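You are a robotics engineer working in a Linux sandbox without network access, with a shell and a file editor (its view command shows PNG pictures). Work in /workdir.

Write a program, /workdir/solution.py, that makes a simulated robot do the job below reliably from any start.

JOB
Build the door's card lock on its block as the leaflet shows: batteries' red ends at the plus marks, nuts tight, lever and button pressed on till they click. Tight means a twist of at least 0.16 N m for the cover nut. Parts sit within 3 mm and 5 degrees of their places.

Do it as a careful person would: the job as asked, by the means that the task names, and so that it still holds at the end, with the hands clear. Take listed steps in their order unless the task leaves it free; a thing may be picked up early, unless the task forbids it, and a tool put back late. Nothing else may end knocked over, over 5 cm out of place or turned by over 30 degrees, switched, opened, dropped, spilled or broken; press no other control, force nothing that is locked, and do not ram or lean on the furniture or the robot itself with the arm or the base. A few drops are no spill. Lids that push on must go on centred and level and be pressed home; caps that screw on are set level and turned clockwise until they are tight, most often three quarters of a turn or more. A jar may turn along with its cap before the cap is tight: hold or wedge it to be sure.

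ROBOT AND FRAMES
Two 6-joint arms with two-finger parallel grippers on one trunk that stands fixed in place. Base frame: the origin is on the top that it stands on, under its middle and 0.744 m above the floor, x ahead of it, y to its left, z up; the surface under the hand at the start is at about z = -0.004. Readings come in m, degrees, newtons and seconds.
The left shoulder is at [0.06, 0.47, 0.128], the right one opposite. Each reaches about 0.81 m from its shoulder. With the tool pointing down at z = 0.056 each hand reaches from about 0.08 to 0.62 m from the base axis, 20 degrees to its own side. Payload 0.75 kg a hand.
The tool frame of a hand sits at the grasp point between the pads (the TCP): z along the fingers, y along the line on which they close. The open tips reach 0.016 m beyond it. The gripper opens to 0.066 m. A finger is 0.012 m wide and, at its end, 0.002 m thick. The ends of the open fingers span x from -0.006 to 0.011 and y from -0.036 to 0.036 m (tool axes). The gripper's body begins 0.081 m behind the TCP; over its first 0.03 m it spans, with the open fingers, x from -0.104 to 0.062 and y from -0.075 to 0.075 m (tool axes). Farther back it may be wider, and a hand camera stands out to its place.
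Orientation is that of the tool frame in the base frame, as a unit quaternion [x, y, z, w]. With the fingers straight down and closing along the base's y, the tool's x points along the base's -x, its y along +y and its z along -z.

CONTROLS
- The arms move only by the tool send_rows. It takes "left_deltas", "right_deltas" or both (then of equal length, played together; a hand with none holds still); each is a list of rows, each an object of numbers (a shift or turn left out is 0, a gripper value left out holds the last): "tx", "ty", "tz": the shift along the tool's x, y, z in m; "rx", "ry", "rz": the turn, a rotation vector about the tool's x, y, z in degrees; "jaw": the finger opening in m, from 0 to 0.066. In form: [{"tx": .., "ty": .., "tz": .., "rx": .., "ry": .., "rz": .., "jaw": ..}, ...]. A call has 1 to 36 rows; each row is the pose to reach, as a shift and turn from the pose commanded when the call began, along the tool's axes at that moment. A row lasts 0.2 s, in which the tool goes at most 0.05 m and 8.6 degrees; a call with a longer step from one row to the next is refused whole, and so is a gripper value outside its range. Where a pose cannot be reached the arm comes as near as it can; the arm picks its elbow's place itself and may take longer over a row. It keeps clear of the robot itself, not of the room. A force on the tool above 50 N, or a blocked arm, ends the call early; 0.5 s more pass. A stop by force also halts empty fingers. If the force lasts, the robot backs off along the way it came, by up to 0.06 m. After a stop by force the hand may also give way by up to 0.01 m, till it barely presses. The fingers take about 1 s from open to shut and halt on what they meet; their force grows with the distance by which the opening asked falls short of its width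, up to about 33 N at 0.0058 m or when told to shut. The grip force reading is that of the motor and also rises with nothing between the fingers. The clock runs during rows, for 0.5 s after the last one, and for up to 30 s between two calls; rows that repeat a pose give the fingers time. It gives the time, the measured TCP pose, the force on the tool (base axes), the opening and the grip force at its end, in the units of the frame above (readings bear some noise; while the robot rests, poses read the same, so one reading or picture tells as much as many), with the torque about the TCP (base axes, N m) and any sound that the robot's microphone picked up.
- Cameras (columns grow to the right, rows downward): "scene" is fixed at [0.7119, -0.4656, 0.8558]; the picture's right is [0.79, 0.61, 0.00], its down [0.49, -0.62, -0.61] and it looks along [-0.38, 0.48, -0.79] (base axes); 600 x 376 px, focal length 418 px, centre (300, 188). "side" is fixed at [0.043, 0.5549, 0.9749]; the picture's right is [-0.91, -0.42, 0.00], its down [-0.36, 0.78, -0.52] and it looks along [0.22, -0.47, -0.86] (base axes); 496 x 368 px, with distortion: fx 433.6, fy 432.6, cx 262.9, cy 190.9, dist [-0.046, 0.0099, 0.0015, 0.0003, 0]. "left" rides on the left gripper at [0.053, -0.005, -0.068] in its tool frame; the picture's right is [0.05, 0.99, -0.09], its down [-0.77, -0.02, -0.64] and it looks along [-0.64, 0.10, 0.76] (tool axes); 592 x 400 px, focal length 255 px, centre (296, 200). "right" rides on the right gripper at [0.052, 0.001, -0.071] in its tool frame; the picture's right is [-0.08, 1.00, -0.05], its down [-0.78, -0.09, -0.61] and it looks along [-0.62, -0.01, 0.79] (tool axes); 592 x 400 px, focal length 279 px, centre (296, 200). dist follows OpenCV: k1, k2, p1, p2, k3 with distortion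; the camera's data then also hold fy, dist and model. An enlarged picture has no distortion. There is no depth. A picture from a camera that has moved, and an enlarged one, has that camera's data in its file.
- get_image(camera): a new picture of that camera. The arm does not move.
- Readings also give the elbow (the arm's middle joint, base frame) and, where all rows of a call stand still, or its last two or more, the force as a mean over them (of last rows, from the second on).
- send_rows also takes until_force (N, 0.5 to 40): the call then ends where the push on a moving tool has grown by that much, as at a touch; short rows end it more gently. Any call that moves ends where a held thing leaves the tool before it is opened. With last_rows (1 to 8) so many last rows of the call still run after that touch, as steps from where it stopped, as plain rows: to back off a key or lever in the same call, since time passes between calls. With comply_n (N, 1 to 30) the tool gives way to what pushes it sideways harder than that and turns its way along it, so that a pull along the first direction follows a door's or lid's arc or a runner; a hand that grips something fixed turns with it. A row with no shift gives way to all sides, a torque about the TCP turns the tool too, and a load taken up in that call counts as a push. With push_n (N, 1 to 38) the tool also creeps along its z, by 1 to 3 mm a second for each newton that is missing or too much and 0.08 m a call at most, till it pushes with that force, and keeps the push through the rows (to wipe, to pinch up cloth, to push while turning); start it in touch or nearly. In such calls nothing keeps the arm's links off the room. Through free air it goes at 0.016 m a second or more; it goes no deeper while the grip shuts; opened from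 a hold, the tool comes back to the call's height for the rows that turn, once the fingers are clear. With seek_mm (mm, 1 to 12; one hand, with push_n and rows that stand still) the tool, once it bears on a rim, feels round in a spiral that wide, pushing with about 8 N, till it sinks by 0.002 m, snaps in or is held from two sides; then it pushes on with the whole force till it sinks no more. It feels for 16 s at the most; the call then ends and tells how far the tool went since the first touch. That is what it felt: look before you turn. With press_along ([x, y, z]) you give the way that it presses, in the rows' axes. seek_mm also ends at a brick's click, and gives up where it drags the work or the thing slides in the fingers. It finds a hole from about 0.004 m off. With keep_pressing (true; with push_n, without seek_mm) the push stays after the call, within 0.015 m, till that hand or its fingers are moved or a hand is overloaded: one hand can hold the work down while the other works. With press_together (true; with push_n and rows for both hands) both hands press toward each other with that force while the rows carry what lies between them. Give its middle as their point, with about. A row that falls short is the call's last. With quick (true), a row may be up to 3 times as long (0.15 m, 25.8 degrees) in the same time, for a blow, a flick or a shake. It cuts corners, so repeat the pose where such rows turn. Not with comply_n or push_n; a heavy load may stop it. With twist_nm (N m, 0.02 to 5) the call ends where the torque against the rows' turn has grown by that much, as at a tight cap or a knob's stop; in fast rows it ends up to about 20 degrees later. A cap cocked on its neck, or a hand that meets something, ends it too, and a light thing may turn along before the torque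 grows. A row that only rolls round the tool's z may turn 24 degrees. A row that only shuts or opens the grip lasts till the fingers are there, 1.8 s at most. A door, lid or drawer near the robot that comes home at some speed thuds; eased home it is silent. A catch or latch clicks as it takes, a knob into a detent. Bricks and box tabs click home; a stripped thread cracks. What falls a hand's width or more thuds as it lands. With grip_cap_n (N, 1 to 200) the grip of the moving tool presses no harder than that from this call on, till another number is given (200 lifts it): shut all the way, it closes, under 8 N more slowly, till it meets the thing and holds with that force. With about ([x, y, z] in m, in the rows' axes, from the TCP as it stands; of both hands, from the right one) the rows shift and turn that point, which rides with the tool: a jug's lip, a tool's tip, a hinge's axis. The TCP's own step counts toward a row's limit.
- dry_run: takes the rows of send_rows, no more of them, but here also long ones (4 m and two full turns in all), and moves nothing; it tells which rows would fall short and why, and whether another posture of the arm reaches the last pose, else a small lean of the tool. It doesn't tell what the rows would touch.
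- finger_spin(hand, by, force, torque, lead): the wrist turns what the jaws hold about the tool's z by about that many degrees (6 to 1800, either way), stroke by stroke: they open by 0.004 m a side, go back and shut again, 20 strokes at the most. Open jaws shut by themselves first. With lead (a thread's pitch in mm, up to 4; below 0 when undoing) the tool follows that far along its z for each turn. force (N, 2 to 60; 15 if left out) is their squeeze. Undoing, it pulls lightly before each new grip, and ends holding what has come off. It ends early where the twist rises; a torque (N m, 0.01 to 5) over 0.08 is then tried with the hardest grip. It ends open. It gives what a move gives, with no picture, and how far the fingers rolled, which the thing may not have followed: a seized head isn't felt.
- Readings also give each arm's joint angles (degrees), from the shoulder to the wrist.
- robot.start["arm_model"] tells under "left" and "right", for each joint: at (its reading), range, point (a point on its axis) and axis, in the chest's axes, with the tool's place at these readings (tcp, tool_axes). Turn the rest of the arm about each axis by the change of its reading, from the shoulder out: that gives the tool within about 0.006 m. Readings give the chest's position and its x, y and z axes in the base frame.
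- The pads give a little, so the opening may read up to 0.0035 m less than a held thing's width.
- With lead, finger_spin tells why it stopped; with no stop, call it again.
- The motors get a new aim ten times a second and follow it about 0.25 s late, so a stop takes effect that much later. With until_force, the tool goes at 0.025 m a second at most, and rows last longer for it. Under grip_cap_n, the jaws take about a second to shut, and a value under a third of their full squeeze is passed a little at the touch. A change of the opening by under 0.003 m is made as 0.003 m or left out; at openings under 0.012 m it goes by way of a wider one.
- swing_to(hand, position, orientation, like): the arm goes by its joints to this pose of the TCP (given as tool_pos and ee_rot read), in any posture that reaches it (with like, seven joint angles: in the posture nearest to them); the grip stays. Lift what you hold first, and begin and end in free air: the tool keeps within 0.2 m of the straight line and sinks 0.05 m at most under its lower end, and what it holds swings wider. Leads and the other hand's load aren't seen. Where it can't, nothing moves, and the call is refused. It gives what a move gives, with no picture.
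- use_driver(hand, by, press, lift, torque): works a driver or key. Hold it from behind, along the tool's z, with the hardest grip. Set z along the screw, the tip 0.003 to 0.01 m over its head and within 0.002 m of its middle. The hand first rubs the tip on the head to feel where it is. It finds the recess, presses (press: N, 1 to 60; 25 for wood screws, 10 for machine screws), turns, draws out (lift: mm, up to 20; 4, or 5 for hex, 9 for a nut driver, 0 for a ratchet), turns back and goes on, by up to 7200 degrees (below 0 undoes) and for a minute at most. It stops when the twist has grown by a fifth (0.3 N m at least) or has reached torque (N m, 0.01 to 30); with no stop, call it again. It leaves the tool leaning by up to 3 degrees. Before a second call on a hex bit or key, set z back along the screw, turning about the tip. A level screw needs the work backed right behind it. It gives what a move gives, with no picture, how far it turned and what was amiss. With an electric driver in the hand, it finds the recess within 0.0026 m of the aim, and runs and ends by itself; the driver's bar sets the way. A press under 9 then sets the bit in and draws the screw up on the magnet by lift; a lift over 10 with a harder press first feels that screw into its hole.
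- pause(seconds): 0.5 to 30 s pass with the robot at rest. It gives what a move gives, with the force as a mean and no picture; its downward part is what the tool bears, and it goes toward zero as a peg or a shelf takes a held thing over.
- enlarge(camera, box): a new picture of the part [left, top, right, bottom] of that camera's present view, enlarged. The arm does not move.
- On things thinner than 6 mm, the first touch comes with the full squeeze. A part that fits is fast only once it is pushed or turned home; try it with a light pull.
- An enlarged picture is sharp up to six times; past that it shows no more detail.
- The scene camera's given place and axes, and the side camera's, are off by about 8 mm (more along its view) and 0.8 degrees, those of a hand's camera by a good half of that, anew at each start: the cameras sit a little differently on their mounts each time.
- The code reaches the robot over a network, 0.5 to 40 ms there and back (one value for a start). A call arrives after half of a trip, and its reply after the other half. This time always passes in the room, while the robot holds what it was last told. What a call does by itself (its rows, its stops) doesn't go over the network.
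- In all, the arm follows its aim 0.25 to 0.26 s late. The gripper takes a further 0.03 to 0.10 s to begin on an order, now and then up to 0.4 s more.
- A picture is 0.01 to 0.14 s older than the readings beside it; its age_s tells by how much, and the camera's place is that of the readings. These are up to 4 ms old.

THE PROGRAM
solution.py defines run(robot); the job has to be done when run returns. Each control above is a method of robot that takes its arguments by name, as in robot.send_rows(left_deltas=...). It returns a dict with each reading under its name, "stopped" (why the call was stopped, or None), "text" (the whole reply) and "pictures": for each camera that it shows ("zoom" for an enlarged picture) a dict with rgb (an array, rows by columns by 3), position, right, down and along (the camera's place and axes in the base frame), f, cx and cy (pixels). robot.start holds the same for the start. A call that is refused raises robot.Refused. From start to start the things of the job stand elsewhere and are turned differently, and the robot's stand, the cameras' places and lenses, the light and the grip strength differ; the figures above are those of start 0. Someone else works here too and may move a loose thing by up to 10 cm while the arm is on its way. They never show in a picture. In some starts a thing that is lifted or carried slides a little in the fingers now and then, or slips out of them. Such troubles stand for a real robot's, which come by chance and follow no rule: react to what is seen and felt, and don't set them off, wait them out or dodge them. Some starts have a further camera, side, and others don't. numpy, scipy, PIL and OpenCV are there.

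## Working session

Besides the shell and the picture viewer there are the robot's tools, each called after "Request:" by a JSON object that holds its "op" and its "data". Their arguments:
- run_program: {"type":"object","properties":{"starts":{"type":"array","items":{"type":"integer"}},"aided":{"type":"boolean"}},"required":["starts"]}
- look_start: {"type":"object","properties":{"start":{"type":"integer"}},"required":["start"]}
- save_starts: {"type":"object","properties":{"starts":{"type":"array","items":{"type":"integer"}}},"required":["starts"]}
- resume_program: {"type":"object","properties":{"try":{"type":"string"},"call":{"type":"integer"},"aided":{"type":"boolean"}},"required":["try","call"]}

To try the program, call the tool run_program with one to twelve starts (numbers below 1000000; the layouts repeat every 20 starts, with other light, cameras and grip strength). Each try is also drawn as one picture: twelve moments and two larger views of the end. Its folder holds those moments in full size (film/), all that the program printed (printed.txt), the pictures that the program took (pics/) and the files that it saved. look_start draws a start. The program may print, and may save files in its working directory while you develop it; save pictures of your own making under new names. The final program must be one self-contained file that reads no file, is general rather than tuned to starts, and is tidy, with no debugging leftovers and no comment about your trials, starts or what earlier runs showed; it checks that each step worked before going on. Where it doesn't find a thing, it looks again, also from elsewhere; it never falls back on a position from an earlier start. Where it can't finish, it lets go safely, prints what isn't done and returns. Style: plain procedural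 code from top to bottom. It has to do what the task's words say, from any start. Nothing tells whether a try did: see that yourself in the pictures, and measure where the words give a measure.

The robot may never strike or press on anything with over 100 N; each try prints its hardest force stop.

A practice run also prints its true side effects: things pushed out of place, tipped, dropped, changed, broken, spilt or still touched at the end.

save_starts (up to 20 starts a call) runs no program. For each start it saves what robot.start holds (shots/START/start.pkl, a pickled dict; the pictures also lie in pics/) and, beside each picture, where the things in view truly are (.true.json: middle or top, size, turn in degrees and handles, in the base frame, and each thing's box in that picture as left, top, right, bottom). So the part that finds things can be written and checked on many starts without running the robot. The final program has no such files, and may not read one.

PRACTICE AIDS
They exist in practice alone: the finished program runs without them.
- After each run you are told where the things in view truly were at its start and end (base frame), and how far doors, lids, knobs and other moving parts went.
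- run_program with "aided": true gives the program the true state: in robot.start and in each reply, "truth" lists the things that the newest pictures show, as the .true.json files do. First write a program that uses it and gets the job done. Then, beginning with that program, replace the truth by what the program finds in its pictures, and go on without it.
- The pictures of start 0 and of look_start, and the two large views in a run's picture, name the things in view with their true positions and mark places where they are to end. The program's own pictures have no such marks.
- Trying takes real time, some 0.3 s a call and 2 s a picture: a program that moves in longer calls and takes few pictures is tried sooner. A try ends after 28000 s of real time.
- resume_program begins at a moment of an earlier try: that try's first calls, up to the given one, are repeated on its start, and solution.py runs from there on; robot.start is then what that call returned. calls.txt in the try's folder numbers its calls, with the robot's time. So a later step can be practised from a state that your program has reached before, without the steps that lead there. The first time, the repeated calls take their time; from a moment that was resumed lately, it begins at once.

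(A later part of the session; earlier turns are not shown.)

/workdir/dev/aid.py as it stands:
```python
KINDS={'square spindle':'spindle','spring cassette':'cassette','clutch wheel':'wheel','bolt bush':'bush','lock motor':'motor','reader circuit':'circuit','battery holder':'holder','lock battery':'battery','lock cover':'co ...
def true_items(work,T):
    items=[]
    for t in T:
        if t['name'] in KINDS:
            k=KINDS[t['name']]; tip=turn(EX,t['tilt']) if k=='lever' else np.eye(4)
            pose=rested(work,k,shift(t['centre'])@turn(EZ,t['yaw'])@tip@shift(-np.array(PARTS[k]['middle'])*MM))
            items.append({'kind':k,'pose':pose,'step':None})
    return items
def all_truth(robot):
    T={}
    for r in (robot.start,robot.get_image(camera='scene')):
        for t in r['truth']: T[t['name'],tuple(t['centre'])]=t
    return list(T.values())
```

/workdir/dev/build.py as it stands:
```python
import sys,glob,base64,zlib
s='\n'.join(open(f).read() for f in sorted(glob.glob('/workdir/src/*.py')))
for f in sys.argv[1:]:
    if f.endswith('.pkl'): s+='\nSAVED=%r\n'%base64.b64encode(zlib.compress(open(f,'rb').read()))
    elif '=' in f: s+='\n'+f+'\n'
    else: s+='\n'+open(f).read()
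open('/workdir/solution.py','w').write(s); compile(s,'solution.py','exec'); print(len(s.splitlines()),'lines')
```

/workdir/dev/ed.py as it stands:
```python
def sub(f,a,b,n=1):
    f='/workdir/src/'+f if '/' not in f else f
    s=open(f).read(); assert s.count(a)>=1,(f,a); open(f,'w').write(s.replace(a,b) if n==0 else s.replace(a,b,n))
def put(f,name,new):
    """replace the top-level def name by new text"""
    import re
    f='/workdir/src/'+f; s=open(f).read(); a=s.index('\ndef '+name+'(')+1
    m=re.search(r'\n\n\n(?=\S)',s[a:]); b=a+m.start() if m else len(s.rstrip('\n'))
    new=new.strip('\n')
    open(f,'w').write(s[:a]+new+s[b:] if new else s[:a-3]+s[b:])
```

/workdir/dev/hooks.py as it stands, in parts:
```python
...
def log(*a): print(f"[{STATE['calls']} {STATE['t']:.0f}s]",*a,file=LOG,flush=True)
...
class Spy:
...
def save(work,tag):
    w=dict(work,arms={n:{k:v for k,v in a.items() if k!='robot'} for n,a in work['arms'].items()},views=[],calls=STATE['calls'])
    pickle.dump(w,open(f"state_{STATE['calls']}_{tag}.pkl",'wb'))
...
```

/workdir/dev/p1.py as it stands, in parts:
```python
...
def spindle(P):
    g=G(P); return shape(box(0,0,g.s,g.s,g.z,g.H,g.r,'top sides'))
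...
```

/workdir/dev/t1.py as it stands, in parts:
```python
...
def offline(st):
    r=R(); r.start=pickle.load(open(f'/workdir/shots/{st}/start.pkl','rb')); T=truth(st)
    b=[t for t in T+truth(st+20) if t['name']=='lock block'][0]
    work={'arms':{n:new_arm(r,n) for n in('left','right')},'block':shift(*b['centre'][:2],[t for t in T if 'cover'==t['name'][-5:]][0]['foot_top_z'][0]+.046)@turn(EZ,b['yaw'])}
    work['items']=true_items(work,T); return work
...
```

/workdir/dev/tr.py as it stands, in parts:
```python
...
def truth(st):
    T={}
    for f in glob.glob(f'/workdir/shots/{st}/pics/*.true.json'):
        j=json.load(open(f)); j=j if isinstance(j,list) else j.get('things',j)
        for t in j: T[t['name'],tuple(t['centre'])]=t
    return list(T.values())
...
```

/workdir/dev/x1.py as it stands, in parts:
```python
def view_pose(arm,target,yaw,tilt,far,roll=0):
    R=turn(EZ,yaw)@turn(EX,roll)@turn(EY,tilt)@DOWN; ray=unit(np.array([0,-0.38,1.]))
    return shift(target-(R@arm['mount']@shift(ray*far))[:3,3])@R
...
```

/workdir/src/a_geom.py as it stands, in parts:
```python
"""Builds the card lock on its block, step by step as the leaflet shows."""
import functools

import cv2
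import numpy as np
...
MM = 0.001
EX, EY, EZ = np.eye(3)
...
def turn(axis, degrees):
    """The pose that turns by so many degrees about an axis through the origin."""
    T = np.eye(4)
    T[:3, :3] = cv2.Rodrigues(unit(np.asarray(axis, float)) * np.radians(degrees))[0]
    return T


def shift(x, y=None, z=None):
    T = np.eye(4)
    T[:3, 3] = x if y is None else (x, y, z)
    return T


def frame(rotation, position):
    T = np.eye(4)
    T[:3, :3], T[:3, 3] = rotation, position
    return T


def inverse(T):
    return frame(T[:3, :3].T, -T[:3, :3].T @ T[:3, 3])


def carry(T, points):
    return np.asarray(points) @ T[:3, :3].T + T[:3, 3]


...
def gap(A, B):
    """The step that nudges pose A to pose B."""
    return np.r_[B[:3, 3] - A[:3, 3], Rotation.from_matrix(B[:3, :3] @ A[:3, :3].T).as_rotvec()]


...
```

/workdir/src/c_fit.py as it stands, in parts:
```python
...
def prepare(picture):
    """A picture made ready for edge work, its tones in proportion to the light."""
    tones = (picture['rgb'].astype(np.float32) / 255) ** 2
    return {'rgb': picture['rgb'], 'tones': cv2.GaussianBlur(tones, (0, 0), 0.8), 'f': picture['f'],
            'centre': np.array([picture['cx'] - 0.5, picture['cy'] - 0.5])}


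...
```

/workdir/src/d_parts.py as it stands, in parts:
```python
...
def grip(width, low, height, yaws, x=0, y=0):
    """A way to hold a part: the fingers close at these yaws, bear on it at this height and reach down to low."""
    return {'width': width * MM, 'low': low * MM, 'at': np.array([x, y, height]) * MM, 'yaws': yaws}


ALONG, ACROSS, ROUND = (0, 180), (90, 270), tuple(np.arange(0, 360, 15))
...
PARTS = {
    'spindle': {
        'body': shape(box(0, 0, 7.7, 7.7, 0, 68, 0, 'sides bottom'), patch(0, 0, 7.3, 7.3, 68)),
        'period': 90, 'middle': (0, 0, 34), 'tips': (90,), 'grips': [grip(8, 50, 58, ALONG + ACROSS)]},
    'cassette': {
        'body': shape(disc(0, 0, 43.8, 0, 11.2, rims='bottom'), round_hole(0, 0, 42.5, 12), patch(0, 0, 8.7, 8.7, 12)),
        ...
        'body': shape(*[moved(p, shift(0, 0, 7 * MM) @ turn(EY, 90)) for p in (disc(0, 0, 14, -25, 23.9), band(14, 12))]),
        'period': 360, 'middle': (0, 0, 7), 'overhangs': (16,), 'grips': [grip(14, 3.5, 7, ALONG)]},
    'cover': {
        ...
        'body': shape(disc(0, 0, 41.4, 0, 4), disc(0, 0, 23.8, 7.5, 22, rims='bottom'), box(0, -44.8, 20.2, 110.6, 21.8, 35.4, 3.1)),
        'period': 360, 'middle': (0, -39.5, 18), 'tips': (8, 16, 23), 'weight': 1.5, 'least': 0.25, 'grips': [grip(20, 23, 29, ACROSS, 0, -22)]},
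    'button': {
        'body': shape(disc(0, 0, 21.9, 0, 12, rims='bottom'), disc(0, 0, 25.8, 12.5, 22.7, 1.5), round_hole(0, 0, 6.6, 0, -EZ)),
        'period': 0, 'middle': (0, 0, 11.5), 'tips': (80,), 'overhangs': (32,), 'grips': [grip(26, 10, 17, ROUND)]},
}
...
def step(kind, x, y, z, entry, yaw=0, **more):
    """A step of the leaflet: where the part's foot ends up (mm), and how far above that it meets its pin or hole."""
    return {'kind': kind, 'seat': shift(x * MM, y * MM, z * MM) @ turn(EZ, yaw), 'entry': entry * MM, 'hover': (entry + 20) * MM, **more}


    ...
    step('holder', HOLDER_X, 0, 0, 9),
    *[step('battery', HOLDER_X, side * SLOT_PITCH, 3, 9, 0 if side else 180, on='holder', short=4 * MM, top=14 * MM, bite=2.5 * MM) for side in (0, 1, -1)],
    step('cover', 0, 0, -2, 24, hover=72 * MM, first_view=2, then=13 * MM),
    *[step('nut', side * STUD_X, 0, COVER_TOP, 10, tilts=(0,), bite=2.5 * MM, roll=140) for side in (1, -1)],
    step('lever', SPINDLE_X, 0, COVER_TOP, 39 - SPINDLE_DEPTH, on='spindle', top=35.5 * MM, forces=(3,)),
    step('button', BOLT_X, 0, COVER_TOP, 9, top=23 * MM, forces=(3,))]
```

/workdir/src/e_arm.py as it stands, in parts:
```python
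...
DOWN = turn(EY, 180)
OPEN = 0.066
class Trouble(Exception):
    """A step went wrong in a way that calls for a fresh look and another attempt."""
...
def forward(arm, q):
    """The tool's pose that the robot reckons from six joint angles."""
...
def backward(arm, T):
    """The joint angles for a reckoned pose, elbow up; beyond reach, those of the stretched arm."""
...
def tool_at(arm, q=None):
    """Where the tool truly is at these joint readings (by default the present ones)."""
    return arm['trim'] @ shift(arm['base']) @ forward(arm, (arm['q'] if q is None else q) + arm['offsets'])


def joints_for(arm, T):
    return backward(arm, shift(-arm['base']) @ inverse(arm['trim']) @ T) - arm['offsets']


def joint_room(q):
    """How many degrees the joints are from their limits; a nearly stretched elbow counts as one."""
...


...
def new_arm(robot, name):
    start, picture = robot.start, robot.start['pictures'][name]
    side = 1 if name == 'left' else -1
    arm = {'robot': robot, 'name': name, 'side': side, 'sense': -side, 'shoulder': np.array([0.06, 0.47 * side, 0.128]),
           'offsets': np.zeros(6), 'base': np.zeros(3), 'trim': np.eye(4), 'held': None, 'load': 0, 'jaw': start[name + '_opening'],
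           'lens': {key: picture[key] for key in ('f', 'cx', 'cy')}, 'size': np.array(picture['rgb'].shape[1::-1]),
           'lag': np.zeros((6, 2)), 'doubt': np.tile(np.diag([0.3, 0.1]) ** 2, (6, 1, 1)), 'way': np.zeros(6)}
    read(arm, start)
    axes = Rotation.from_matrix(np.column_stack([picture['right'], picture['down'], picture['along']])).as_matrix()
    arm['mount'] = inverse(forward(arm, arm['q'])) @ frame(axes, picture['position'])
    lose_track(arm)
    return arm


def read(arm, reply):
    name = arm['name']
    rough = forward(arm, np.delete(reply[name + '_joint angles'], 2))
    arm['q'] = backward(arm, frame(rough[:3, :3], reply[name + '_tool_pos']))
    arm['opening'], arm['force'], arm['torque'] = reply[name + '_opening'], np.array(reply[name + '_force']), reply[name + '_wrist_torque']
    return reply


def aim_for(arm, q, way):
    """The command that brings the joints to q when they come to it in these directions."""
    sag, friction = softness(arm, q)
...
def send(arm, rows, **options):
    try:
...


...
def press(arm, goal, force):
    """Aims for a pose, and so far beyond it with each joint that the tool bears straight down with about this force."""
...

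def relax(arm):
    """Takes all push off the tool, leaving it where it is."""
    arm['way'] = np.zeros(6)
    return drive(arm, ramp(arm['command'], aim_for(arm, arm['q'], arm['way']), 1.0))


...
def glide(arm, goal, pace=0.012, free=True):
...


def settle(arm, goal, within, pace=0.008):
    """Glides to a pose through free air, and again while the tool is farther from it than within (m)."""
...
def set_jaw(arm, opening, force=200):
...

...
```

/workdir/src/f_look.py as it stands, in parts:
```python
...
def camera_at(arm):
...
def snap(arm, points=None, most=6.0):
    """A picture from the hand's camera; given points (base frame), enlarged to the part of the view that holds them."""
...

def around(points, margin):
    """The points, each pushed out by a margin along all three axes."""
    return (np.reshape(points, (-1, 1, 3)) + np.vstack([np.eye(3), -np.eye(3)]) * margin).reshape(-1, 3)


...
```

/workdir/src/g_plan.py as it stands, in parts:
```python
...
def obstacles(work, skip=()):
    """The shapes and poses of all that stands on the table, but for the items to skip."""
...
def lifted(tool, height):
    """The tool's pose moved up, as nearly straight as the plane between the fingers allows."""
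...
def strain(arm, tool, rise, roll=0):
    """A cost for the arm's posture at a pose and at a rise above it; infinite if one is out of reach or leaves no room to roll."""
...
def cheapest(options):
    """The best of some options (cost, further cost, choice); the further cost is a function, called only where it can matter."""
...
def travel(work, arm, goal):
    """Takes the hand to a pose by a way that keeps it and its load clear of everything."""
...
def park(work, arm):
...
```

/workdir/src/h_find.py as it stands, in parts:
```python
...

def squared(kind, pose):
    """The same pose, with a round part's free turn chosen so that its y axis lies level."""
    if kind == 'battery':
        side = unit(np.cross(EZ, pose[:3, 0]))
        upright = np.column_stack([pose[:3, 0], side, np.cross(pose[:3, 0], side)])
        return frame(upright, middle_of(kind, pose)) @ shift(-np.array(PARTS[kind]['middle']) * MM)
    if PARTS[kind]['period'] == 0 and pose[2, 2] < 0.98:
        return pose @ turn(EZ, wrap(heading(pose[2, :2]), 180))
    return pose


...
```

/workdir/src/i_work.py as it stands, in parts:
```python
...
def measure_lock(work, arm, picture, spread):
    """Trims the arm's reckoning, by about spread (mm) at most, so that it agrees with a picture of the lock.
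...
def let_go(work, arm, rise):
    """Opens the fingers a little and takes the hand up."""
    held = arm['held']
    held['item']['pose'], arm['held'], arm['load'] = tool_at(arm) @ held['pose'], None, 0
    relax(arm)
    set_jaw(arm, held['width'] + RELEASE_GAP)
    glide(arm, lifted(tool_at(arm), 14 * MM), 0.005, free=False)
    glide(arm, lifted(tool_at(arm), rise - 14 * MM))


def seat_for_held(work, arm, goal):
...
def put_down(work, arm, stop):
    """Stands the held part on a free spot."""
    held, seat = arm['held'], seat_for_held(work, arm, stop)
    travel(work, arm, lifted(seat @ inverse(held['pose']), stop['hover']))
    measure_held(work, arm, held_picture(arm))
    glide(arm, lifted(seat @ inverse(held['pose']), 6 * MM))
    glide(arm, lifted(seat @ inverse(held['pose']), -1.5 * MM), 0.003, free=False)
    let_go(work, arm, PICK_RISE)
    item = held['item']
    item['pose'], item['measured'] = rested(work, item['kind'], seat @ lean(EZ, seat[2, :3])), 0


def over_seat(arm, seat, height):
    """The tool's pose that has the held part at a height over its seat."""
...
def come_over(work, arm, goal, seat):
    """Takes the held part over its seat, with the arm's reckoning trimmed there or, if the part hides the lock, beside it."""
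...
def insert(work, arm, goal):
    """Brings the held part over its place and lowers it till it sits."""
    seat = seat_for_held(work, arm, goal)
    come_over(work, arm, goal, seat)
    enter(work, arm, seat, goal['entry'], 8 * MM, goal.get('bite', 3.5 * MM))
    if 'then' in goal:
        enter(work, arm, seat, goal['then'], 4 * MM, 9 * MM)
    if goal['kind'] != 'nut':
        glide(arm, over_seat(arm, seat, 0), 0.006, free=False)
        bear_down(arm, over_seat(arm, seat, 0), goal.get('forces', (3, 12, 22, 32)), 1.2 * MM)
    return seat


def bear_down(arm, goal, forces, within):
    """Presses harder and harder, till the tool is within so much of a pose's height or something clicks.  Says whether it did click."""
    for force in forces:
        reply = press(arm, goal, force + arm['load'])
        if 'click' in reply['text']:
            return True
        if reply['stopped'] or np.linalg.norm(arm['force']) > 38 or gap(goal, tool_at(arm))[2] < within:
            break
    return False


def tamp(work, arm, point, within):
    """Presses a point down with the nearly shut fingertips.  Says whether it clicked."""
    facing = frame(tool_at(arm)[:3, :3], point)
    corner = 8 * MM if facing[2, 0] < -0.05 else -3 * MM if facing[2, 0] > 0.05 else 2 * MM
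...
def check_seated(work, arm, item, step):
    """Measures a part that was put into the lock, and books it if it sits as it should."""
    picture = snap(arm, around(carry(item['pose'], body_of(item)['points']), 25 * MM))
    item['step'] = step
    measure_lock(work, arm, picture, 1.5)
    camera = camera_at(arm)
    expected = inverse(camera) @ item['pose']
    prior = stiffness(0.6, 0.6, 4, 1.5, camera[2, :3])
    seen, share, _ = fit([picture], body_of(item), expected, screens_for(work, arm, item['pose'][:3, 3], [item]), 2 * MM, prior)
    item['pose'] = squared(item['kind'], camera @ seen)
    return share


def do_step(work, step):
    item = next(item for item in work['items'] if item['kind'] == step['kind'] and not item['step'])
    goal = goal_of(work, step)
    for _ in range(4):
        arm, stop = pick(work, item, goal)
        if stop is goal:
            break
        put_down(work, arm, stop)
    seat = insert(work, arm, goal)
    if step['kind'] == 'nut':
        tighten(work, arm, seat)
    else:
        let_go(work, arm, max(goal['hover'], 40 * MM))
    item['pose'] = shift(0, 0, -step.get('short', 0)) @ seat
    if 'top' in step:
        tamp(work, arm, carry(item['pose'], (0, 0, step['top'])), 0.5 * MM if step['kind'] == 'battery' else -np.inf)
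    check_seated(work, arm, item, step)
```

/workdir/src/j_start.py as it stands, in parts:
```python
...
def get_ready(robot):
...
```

```bash
cd /workdir
python3 - <<'EOF'
import sys; sys.path.insert(0,'dev')
from ed import *
sub('a_geom.py',"import functools\n","import functools\nimport re\n")
put('e_arm.py','read','''
def read(arm, reply):
    name = arm['name']
    rough = forward(arm, np.delete(reply[name + '_joint angles'], 2))
    arm['q'] = backward(arm, frame(rough[:3, :3], reply[name + '_tool_pos']))
    arm['opening'], arm['force'], arm['torque'] = reply[name + '_opening'], np.array(reply[name + '_force']), reply[name + '_wrist_torque']
    for sound in re.findall('snap|click|pop', ' '.join(re.findall('heard:.*', reply['text']))):
        arm['clicked'] = sound != 'pop'
    return reply
''')
sub('e_arm.py',"'held': None, 'load': 0,","'held': None, 'load': 0, 'clicked': False,")
put('i_work.py','bear_down','''
def bear_down(arm, goal, forces, within):
    """Presses harder and harder, till something clicks or the tool is within so much of a pose's height, and eases off."""
    for force in forces:
        if press(arm, goal, force + arm['load'])['stopped'] or arm['clicked']:
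            break
        if np.linalg.norm(arm['force']) > 39 or gap(goal, tool_at(arm))[2] < within:
            break
    if arm['clicked']:
        send(arm, [{'tz': 0}] * 15)
        press(arm, goal, 4 + arm['load'])
    else:
        relax(arm)
''')
put('i_work.py','tamp','''
def tamp(work, arm, item, within):
    """Presses a part home with the nearly shut fingertips."""
    top, options = PARTS[item['kind']]['top'], []
    things = obstacles(work, [other for other in work['items'] if other['kind'] in (item['kind'], 'holder')])
    for yaw in top['yaws']:
        for tilt in range(-24, 25, 8):
            goal = item['pose'] @ shift(top['at']) @ turn(EZ, yaw) @ turn(EY, tilt) @ DOWN
            goal = goal @ shift(5 * MM * np.sign(tilt) - PAD_MIDDLE, 0, -FINGER_TIP)
            effort = strain(arm, goal, 35 * MM) + np.abs(joints_for(arm, goal) - arm['q']).max() / 200
            options.append((effort, functools.partial(squeeze, goal, 3 * MM, things), goal))
    goal = cheapest(options)[1]
    if goal is None:
        raise Trouble(f"the {item['kind']} can't be pressed")
    set_jaw(arm, 3 * MM)
    travel(work, arm, shift(0, 0, 25 * MM) @ goal)
    measure_lock(work, arm, snap(arm, around(item['pose'][:3, 3], 60 * MM)), 2)
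    settle(arm, shift(0, 0, 12 * MM) @ goal, 1.2 * MM)
    glide(arm, shift(0, 0, 1 * MM) @ goal, 0.004, free=False)
    bear_down(arm, goal, (8, 16, 23, 29, 34, 38), within)
    glide(arm, shift(0, 0, 12 * MM) @ goal, 0.005, free=False)
    arm['jaw'] = OPEN
    glide(arm, lifted(goal, 35 * MM))
''')
sub('i_work.py',"""        bear_down(arm, over_seat(arm, seat, 0), goal.get('forces', (3, 12, 22, 32)), 1.2 * MM)""","""        bear_down(arm, over_seat(arm, seat, 0), (3, 10, 18, 26), -3 * MM if goal.get('clicks') else 1.2 * MM)""")
sub('i_work.py',"""    seat = seat_for_held(work, arm, goal)
    come_over(""","""    seat, arm['clicked'] = seat_for_held(work, arm, goal), False
    come_over(""")
sub('i_work.py',"""    relax(arm)
    set_jaw(arm, held['width'] + RELEASE_GAP)""","""    set_jaw(arm, held['width'] + RELEASE_GAP)""")
sub('i_work.py',"""0.003, free=False)
    let_go(work, arm, PICK_RISE)""","""0.003, free=False)
    relax(arm)
    let_go(work, arm, PICK_RISE)""")
sub('i_work.py',"""    if 'top' in step:
        tamp(work, arm, carry(item['pose'], (0, 0, step['top'])), 0.5 * MM if step['kind'] == 'battery' else -np.inf)""","""    item['step'] = step
    if 'top' in PARTS[step['kind']] and not arm['clicked']:
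        tamp(work, arm, item, -3 * MM if step.get('clicks') else 0.5 * MM)""")
sub('d_parts.py',", short=4 * MM, top=14 * MM,",", short=4 * MM,")
sub('d_parts.py',"top=35.5 * MM, forces=(3,))","clicks=True)")
sub('d_parts.py',"top=23 * MM, forces=(3,))","clicks=True)")
sub('d_parts.py',"'grips': [grip(14, 3.5, 7, ALONG)]}","'grips': [grip(14, 3.5, 7, ALONG)], 'top': grip(0, 14, 14, ALONG)}")
sub('d_parts.py',"'grips': [grip(20, 23, 29, ACROSS, 0, -22)]}","'grips': [grip(22, 23, 29, ACROSS, 0, -16)],\n        'top': grip(0, 36, 36, ROUND, 0, -8)}")
sub('d_parts.py',"'grips': [grip(26, 10, 17, ROUND)]}","'grips': [grip(26, 10, 17, ROUND)],\n        'top': grip(0, 23, 23, ROUND)}")
sub('f_look.py','''def around(points''','''def panorama(arm):
    """The half of the camera's view that the fingers leave free, at twice the size."""
    width, height = (int(v) // 2 for v in arm['size'])
    halves = [arm['robot'].enlarge(camera=arm['name'], box=[left, 0, left + width, height])['pictures']['zoom'] for left in (0, width)]
    return prepare(dict(halves[0], rgb=np.hstack([half['rgb'] for half in halves])))


def around(points''')
EOF
cat > dev/x5.py <<'EOF'
def run(robot):
    robot=Spy(robot); work=get_ready(robot); T={}; V=[]
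    def note():
        for t in STATE['last']['truth']: T[t['name'],tuple(np.round(t['centre'],2))]=t
    def keep(pic,arm,tag):
        name=f'v{len(V):02d}_{tag}.jpg'; cv2.imwrite(name,pic['rgb'][...,::-1],[1,97,cv2.IMWRITE_JPEG_SAMPLING_FACTOR,cv2.IMWRITE_JPEG_SAMPLING_FACTOR_444])
        V.append(dict(file=name,tag=tag,f=pic['f'],centre=pic['centre'],arm=arm['name'],q=arm['q'].copy(),truth=STATE['last']['truth']))
    for arm in work['arms'].values():
        for x,y,tilt,far in ((0.15,0.25,24,0.33),(0.31,0.25,12,0.33),(0.50,0.25,-8,0.35),(0.23,0.33,18,0.30),(0.40,0.33,8,0.30)):
            try: travel(work,arm,view_pose(arm,np.array([x,y*arm['side'],0]),0,tilt,0,far))
            except Trouble as e: log(e,x,y); continue
            keep(panorama(arm),arm,'pan')
            tr=robot.get_image(camera=arm['name'])['truth']; note()
            if y==0.25:
              for t in tr:
                if t['name'] in('lock lever','bolt button'):
                    p=carry(inverse(camera_at(arm)),t['centre'])
                    if -0.65<p[1]/p[2]<-0.03 and abs(p[0]/p[2])<0.9: keep(snap(arm,around(np.array(t['centre']),0.065 if 'lever' in t['name'] else 0.02)),arm,t['name'].split()[-1])
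        park(work,arm)
    save(work,'s'); pickle.dump((V,list(T.values())),open('views.pkl','wb'))
EOF
cat > /tmp/a.py <<'EOF'
exec(open('/workdir/dev/t1.py').read().split("if __name__")[0])
work=offline(2)
print([t for t in truth(2) if t['name'] in('lock lever','bolt button')])
for arm in work['arms'].values():
    for x,y,tilt,far in ((0.15,0.25,24,0.33),(0.31,0.25,12,0.33),(0.50,0.25,-8,0.35),(0.23,0.33,18,0.30),(0.40,0.33,8,0.30)):
        T=view_pose(arm,np.array([x,y*arm['side'],0]),0,tilt,0,far); q=joints_for(arm,T); C=T@arm['mount']
        d=np.array([[u/270,v/270,1] for u,v in((-296,-200),(296,-200),(-296,0),(296,0))])@C[:3,:3].T; P=C[:3,3]-d*C[2,3]/d[:,2:]
        print(q.round(),round(joint_room(q)),C[:3,3],P[:,:2].ravel())
EOF
python3 /tmp/a.py; python3 dev/build.py dev/hooks.py dev/aid.py dev/x5.py
```

```text
[{'name': 'bolt button', 'centre': [0.373, -0.39, 0.015], 'size': [0.026, 0.026, 0.023], 'yaw': 91.0, 'tilt': 0, 'foot_top_z': [0.004, 0.027]}, {'name': 'lock lever', 'centre': [0.19, 0.175, 0.016], 'size': [0.042, 0.121, 0.036], 'yaw': 31.0, 'tilt': 16, 'foot_top_z': [-0.017, 0.05]}]
[ 42.  -4.  96.  16. 106.  44.] 16 [0.21 0.24 0.32] [ 0.11 -0.06 -0.01  0.57  0.32 -0.07  0.21  0.66]
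[ 35.   7.  78.   7. 105.  36.] 17 [0.3  0.24 0.33] [ 0.27 -0.05  0.16  0.54  0.5  -0.1   0.37  0.67]
[33. 12. 69. -4. 93. 32.] 29 [0.37 0.24 0.32] [ 0.46 -0.06  0.36  0.51  0.77 -0.22  0.57  0.73]
[ 27.  -7. 103.   8. 101.  27.] 21 [0.25 0.32 0.3 ] [0.19 0.05 0.09 0.6  0.39 0.03 0.28 0.71]
[21. 10. 79.  3. 99. 21.] 23 [0.37 0.32 0.3 ] [ 0.36  0.06  0.27  0.58  0.58 -0.    0.46  0.72]
[ 45.  -5.  97.  17. 105.  47.] 17 [ 0.19 -0.23  0.33] [ 0.03 -0.58  0.07  0.05  0.26 -0.65  0.28  0.09]
[ 38.   5.  81.   8. 104.  39.] 18 [ 0.28 -0.23  0.33] [ 0.2  -0.55  0.23  0.04  0.43 -0.68  0.45  0.12]
[36. 10. 73. -5. 91. 36.] 31 [ 0.35 -0.23  0.32] [ 0.39 -0.53  0.42  0.03  0.66 -0.78  0.69  0.22]
[ 30.  -9. 104.   9. 100.  31.] 22 [ 0.24 -0.31  0.3 ] [ 0.13 -0.62  0.16 -0.06  0.34 -0.71  0.35 -0.  ]
[23.  7. 83.  3. 97. 23.] 25 [ 0.35 -0.31  0.3 ] [ 0.3  -0.6   0.33 -0.07  0.51 -0.73  0.53  0.02]
1650 lines
```

```bash
cd /workdir && python3 - <<'EOF'
import sys; sys.path.insert(0,'dev')
from ed import *
sub('h_find.py','''def squared(''','''SURVEY = ((0.14, 0.25, -10, 0), (0.25, 0.25, 3, 0), (0.37, 0.25, 12, 0), (0.51, 0.25, 25, 0),
          (0.32, 0.42, 12, -50), (0.2, 0.1, 22, -75), (0.42, 0.08, 30, -50), (0.5, 0.45, 20, 0))


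def survey_pose(arm, spot, slant, yaw):
    """The tool's pose that has a spot in the middle of the camera's free half, looking along a heading at a slant from straight down."""
    facing = turn(EZ, yaw) @ turn(EY, -slant - 19) @ frame(np.column_stack([EY, EX, -EZ]), (0, 0, 0))
    return shift(spot) @ facing @ shift(0, 0.107, -0.312) @ inverse(arm['mount'])


def squared(''')
sub('/workdir/dev/x5.py',"for x,y,tilt,far in ((0.15,0.25,24,0.33),(0.31,0.25,12,0.33),(0.50,0.25,-8,0.35),(0.23,0.33,18,0.30),(0.40,0.33,8,0.30)):","for x,y,slant,yaw in SURVEY[:4 if np.random.rand()<0.7 else 8]:")
sub('/workdir/dev/x5.py',"view_pose(arm,np.array([x,y*arm['side'],0]),0,tilt,0,far)","survey_pose(arm,np.array([x,y*arm['side'],0]),slant,yaw*arm['side'])")
EOF
cat > /tmp/a.py <<'EOF'
exec(open('/workdir/dev/t1.py').read().split("if __name__")[0])
work=offline(2)
for arm in work['arms'].values():
    for x,y,sl,yaw in SURVEY:
        T=survey_pose(arm,np.array([x,y*arm['side'],0]),sl,yaw*arm['side']); q=joints_for(arm,T); C=T@arm['mount']
        d=np.array([[u/270,v/270,1] for u,v in((-296,-200),(296,-200),(-296,0),(296,0))])@C[:3,:3].T; P=C[:3,3]-d*C[2,3]/d[:,2:]
        if arm['side']>0: print(q.round(),round(joint_room(q)),C[:3,3],P[:,:2].ravel())
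R=[]
for st in range(40):
    r=type('R',(),{})(); r.start=pickle.load(open(f'/workdir/shots/{st}/start.pkl','rb'))
    for n in('left','right'):
        arm=new_arm(r,n); R.append([joint_room(joints_for(arm,survey_pose(arm,np.array([x,y*arm['side'],0]),sl,yaw*arm['side']))) for x,y,sl,yaw in SURVEY]+[arm['lens']['f'],*arm['size']])
print(np.min(R,0),np.max(R,0))
EOF
python3 /tmp/a.py; python3 dev/build.py dev/hooks.py dev/aid.py dev/x5.py
```

```text
[ 43.  -5.  98.  17. 106.  35.] 16 [0.2  0.25 0.32] [ 0.03 -0.07  0.03  0.57  0.25 -0.11  0.25  0.61]
[ 41.  -4.  91.   8. 102.  32.] 20 [0.23 0.25 0.33] [ 0.15 -0.05  0.15  0.55  0.37 -0.14  0.37  0.64]
[36.  4. 81.  2. 98. 27.] 24 [0.3  0.25 0.32] [ 0.27 -0.04  0.27  0.54  0.49 -0.16  0.49  0.66]
[33. 10. 75. -6. 87. 23.] 35 [0.37 0.25 0.3 ] [ 0.41 -0.02  0.41  0.52  0.66 -0.21  0.66  0.71]
[ 11. -19. 106.  -3.  96. -49.] 26 [0.28 0.47 0.32] [0.04 0.31 0.47 0.68 0.08 0.06 0.72 0.59]
[ 69.  -9.  97.   0.  85. -16.] 37 [0.17 0.22 0.31] [-0.09  0.13  0.44  0.27 -0.19 -0.15  0.67  0.08]
[ 47.   5.  84.   0.  77. -13.] 45 [0.31 0.21 0.29] [ 0.16 -0.01  0.55  0.32  0.16 -0.35  0.89  0.26]
[ 4.  3. 84. -1. 89. -6.] 33 [0.39 0.45 0.31] [0.4  0.18 0.4  0.72 0.64 0.01 0.64 0.89]
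[ 10.19  14.18  18.22  29.35  19.66  31.14  39.28  26.97 227.2  592.   400.  ] [ 21.12  25.77  30.64  42.77  30.4   41.36  51.07  37.25 287.4  592.   400.  ]
1660 lines
```

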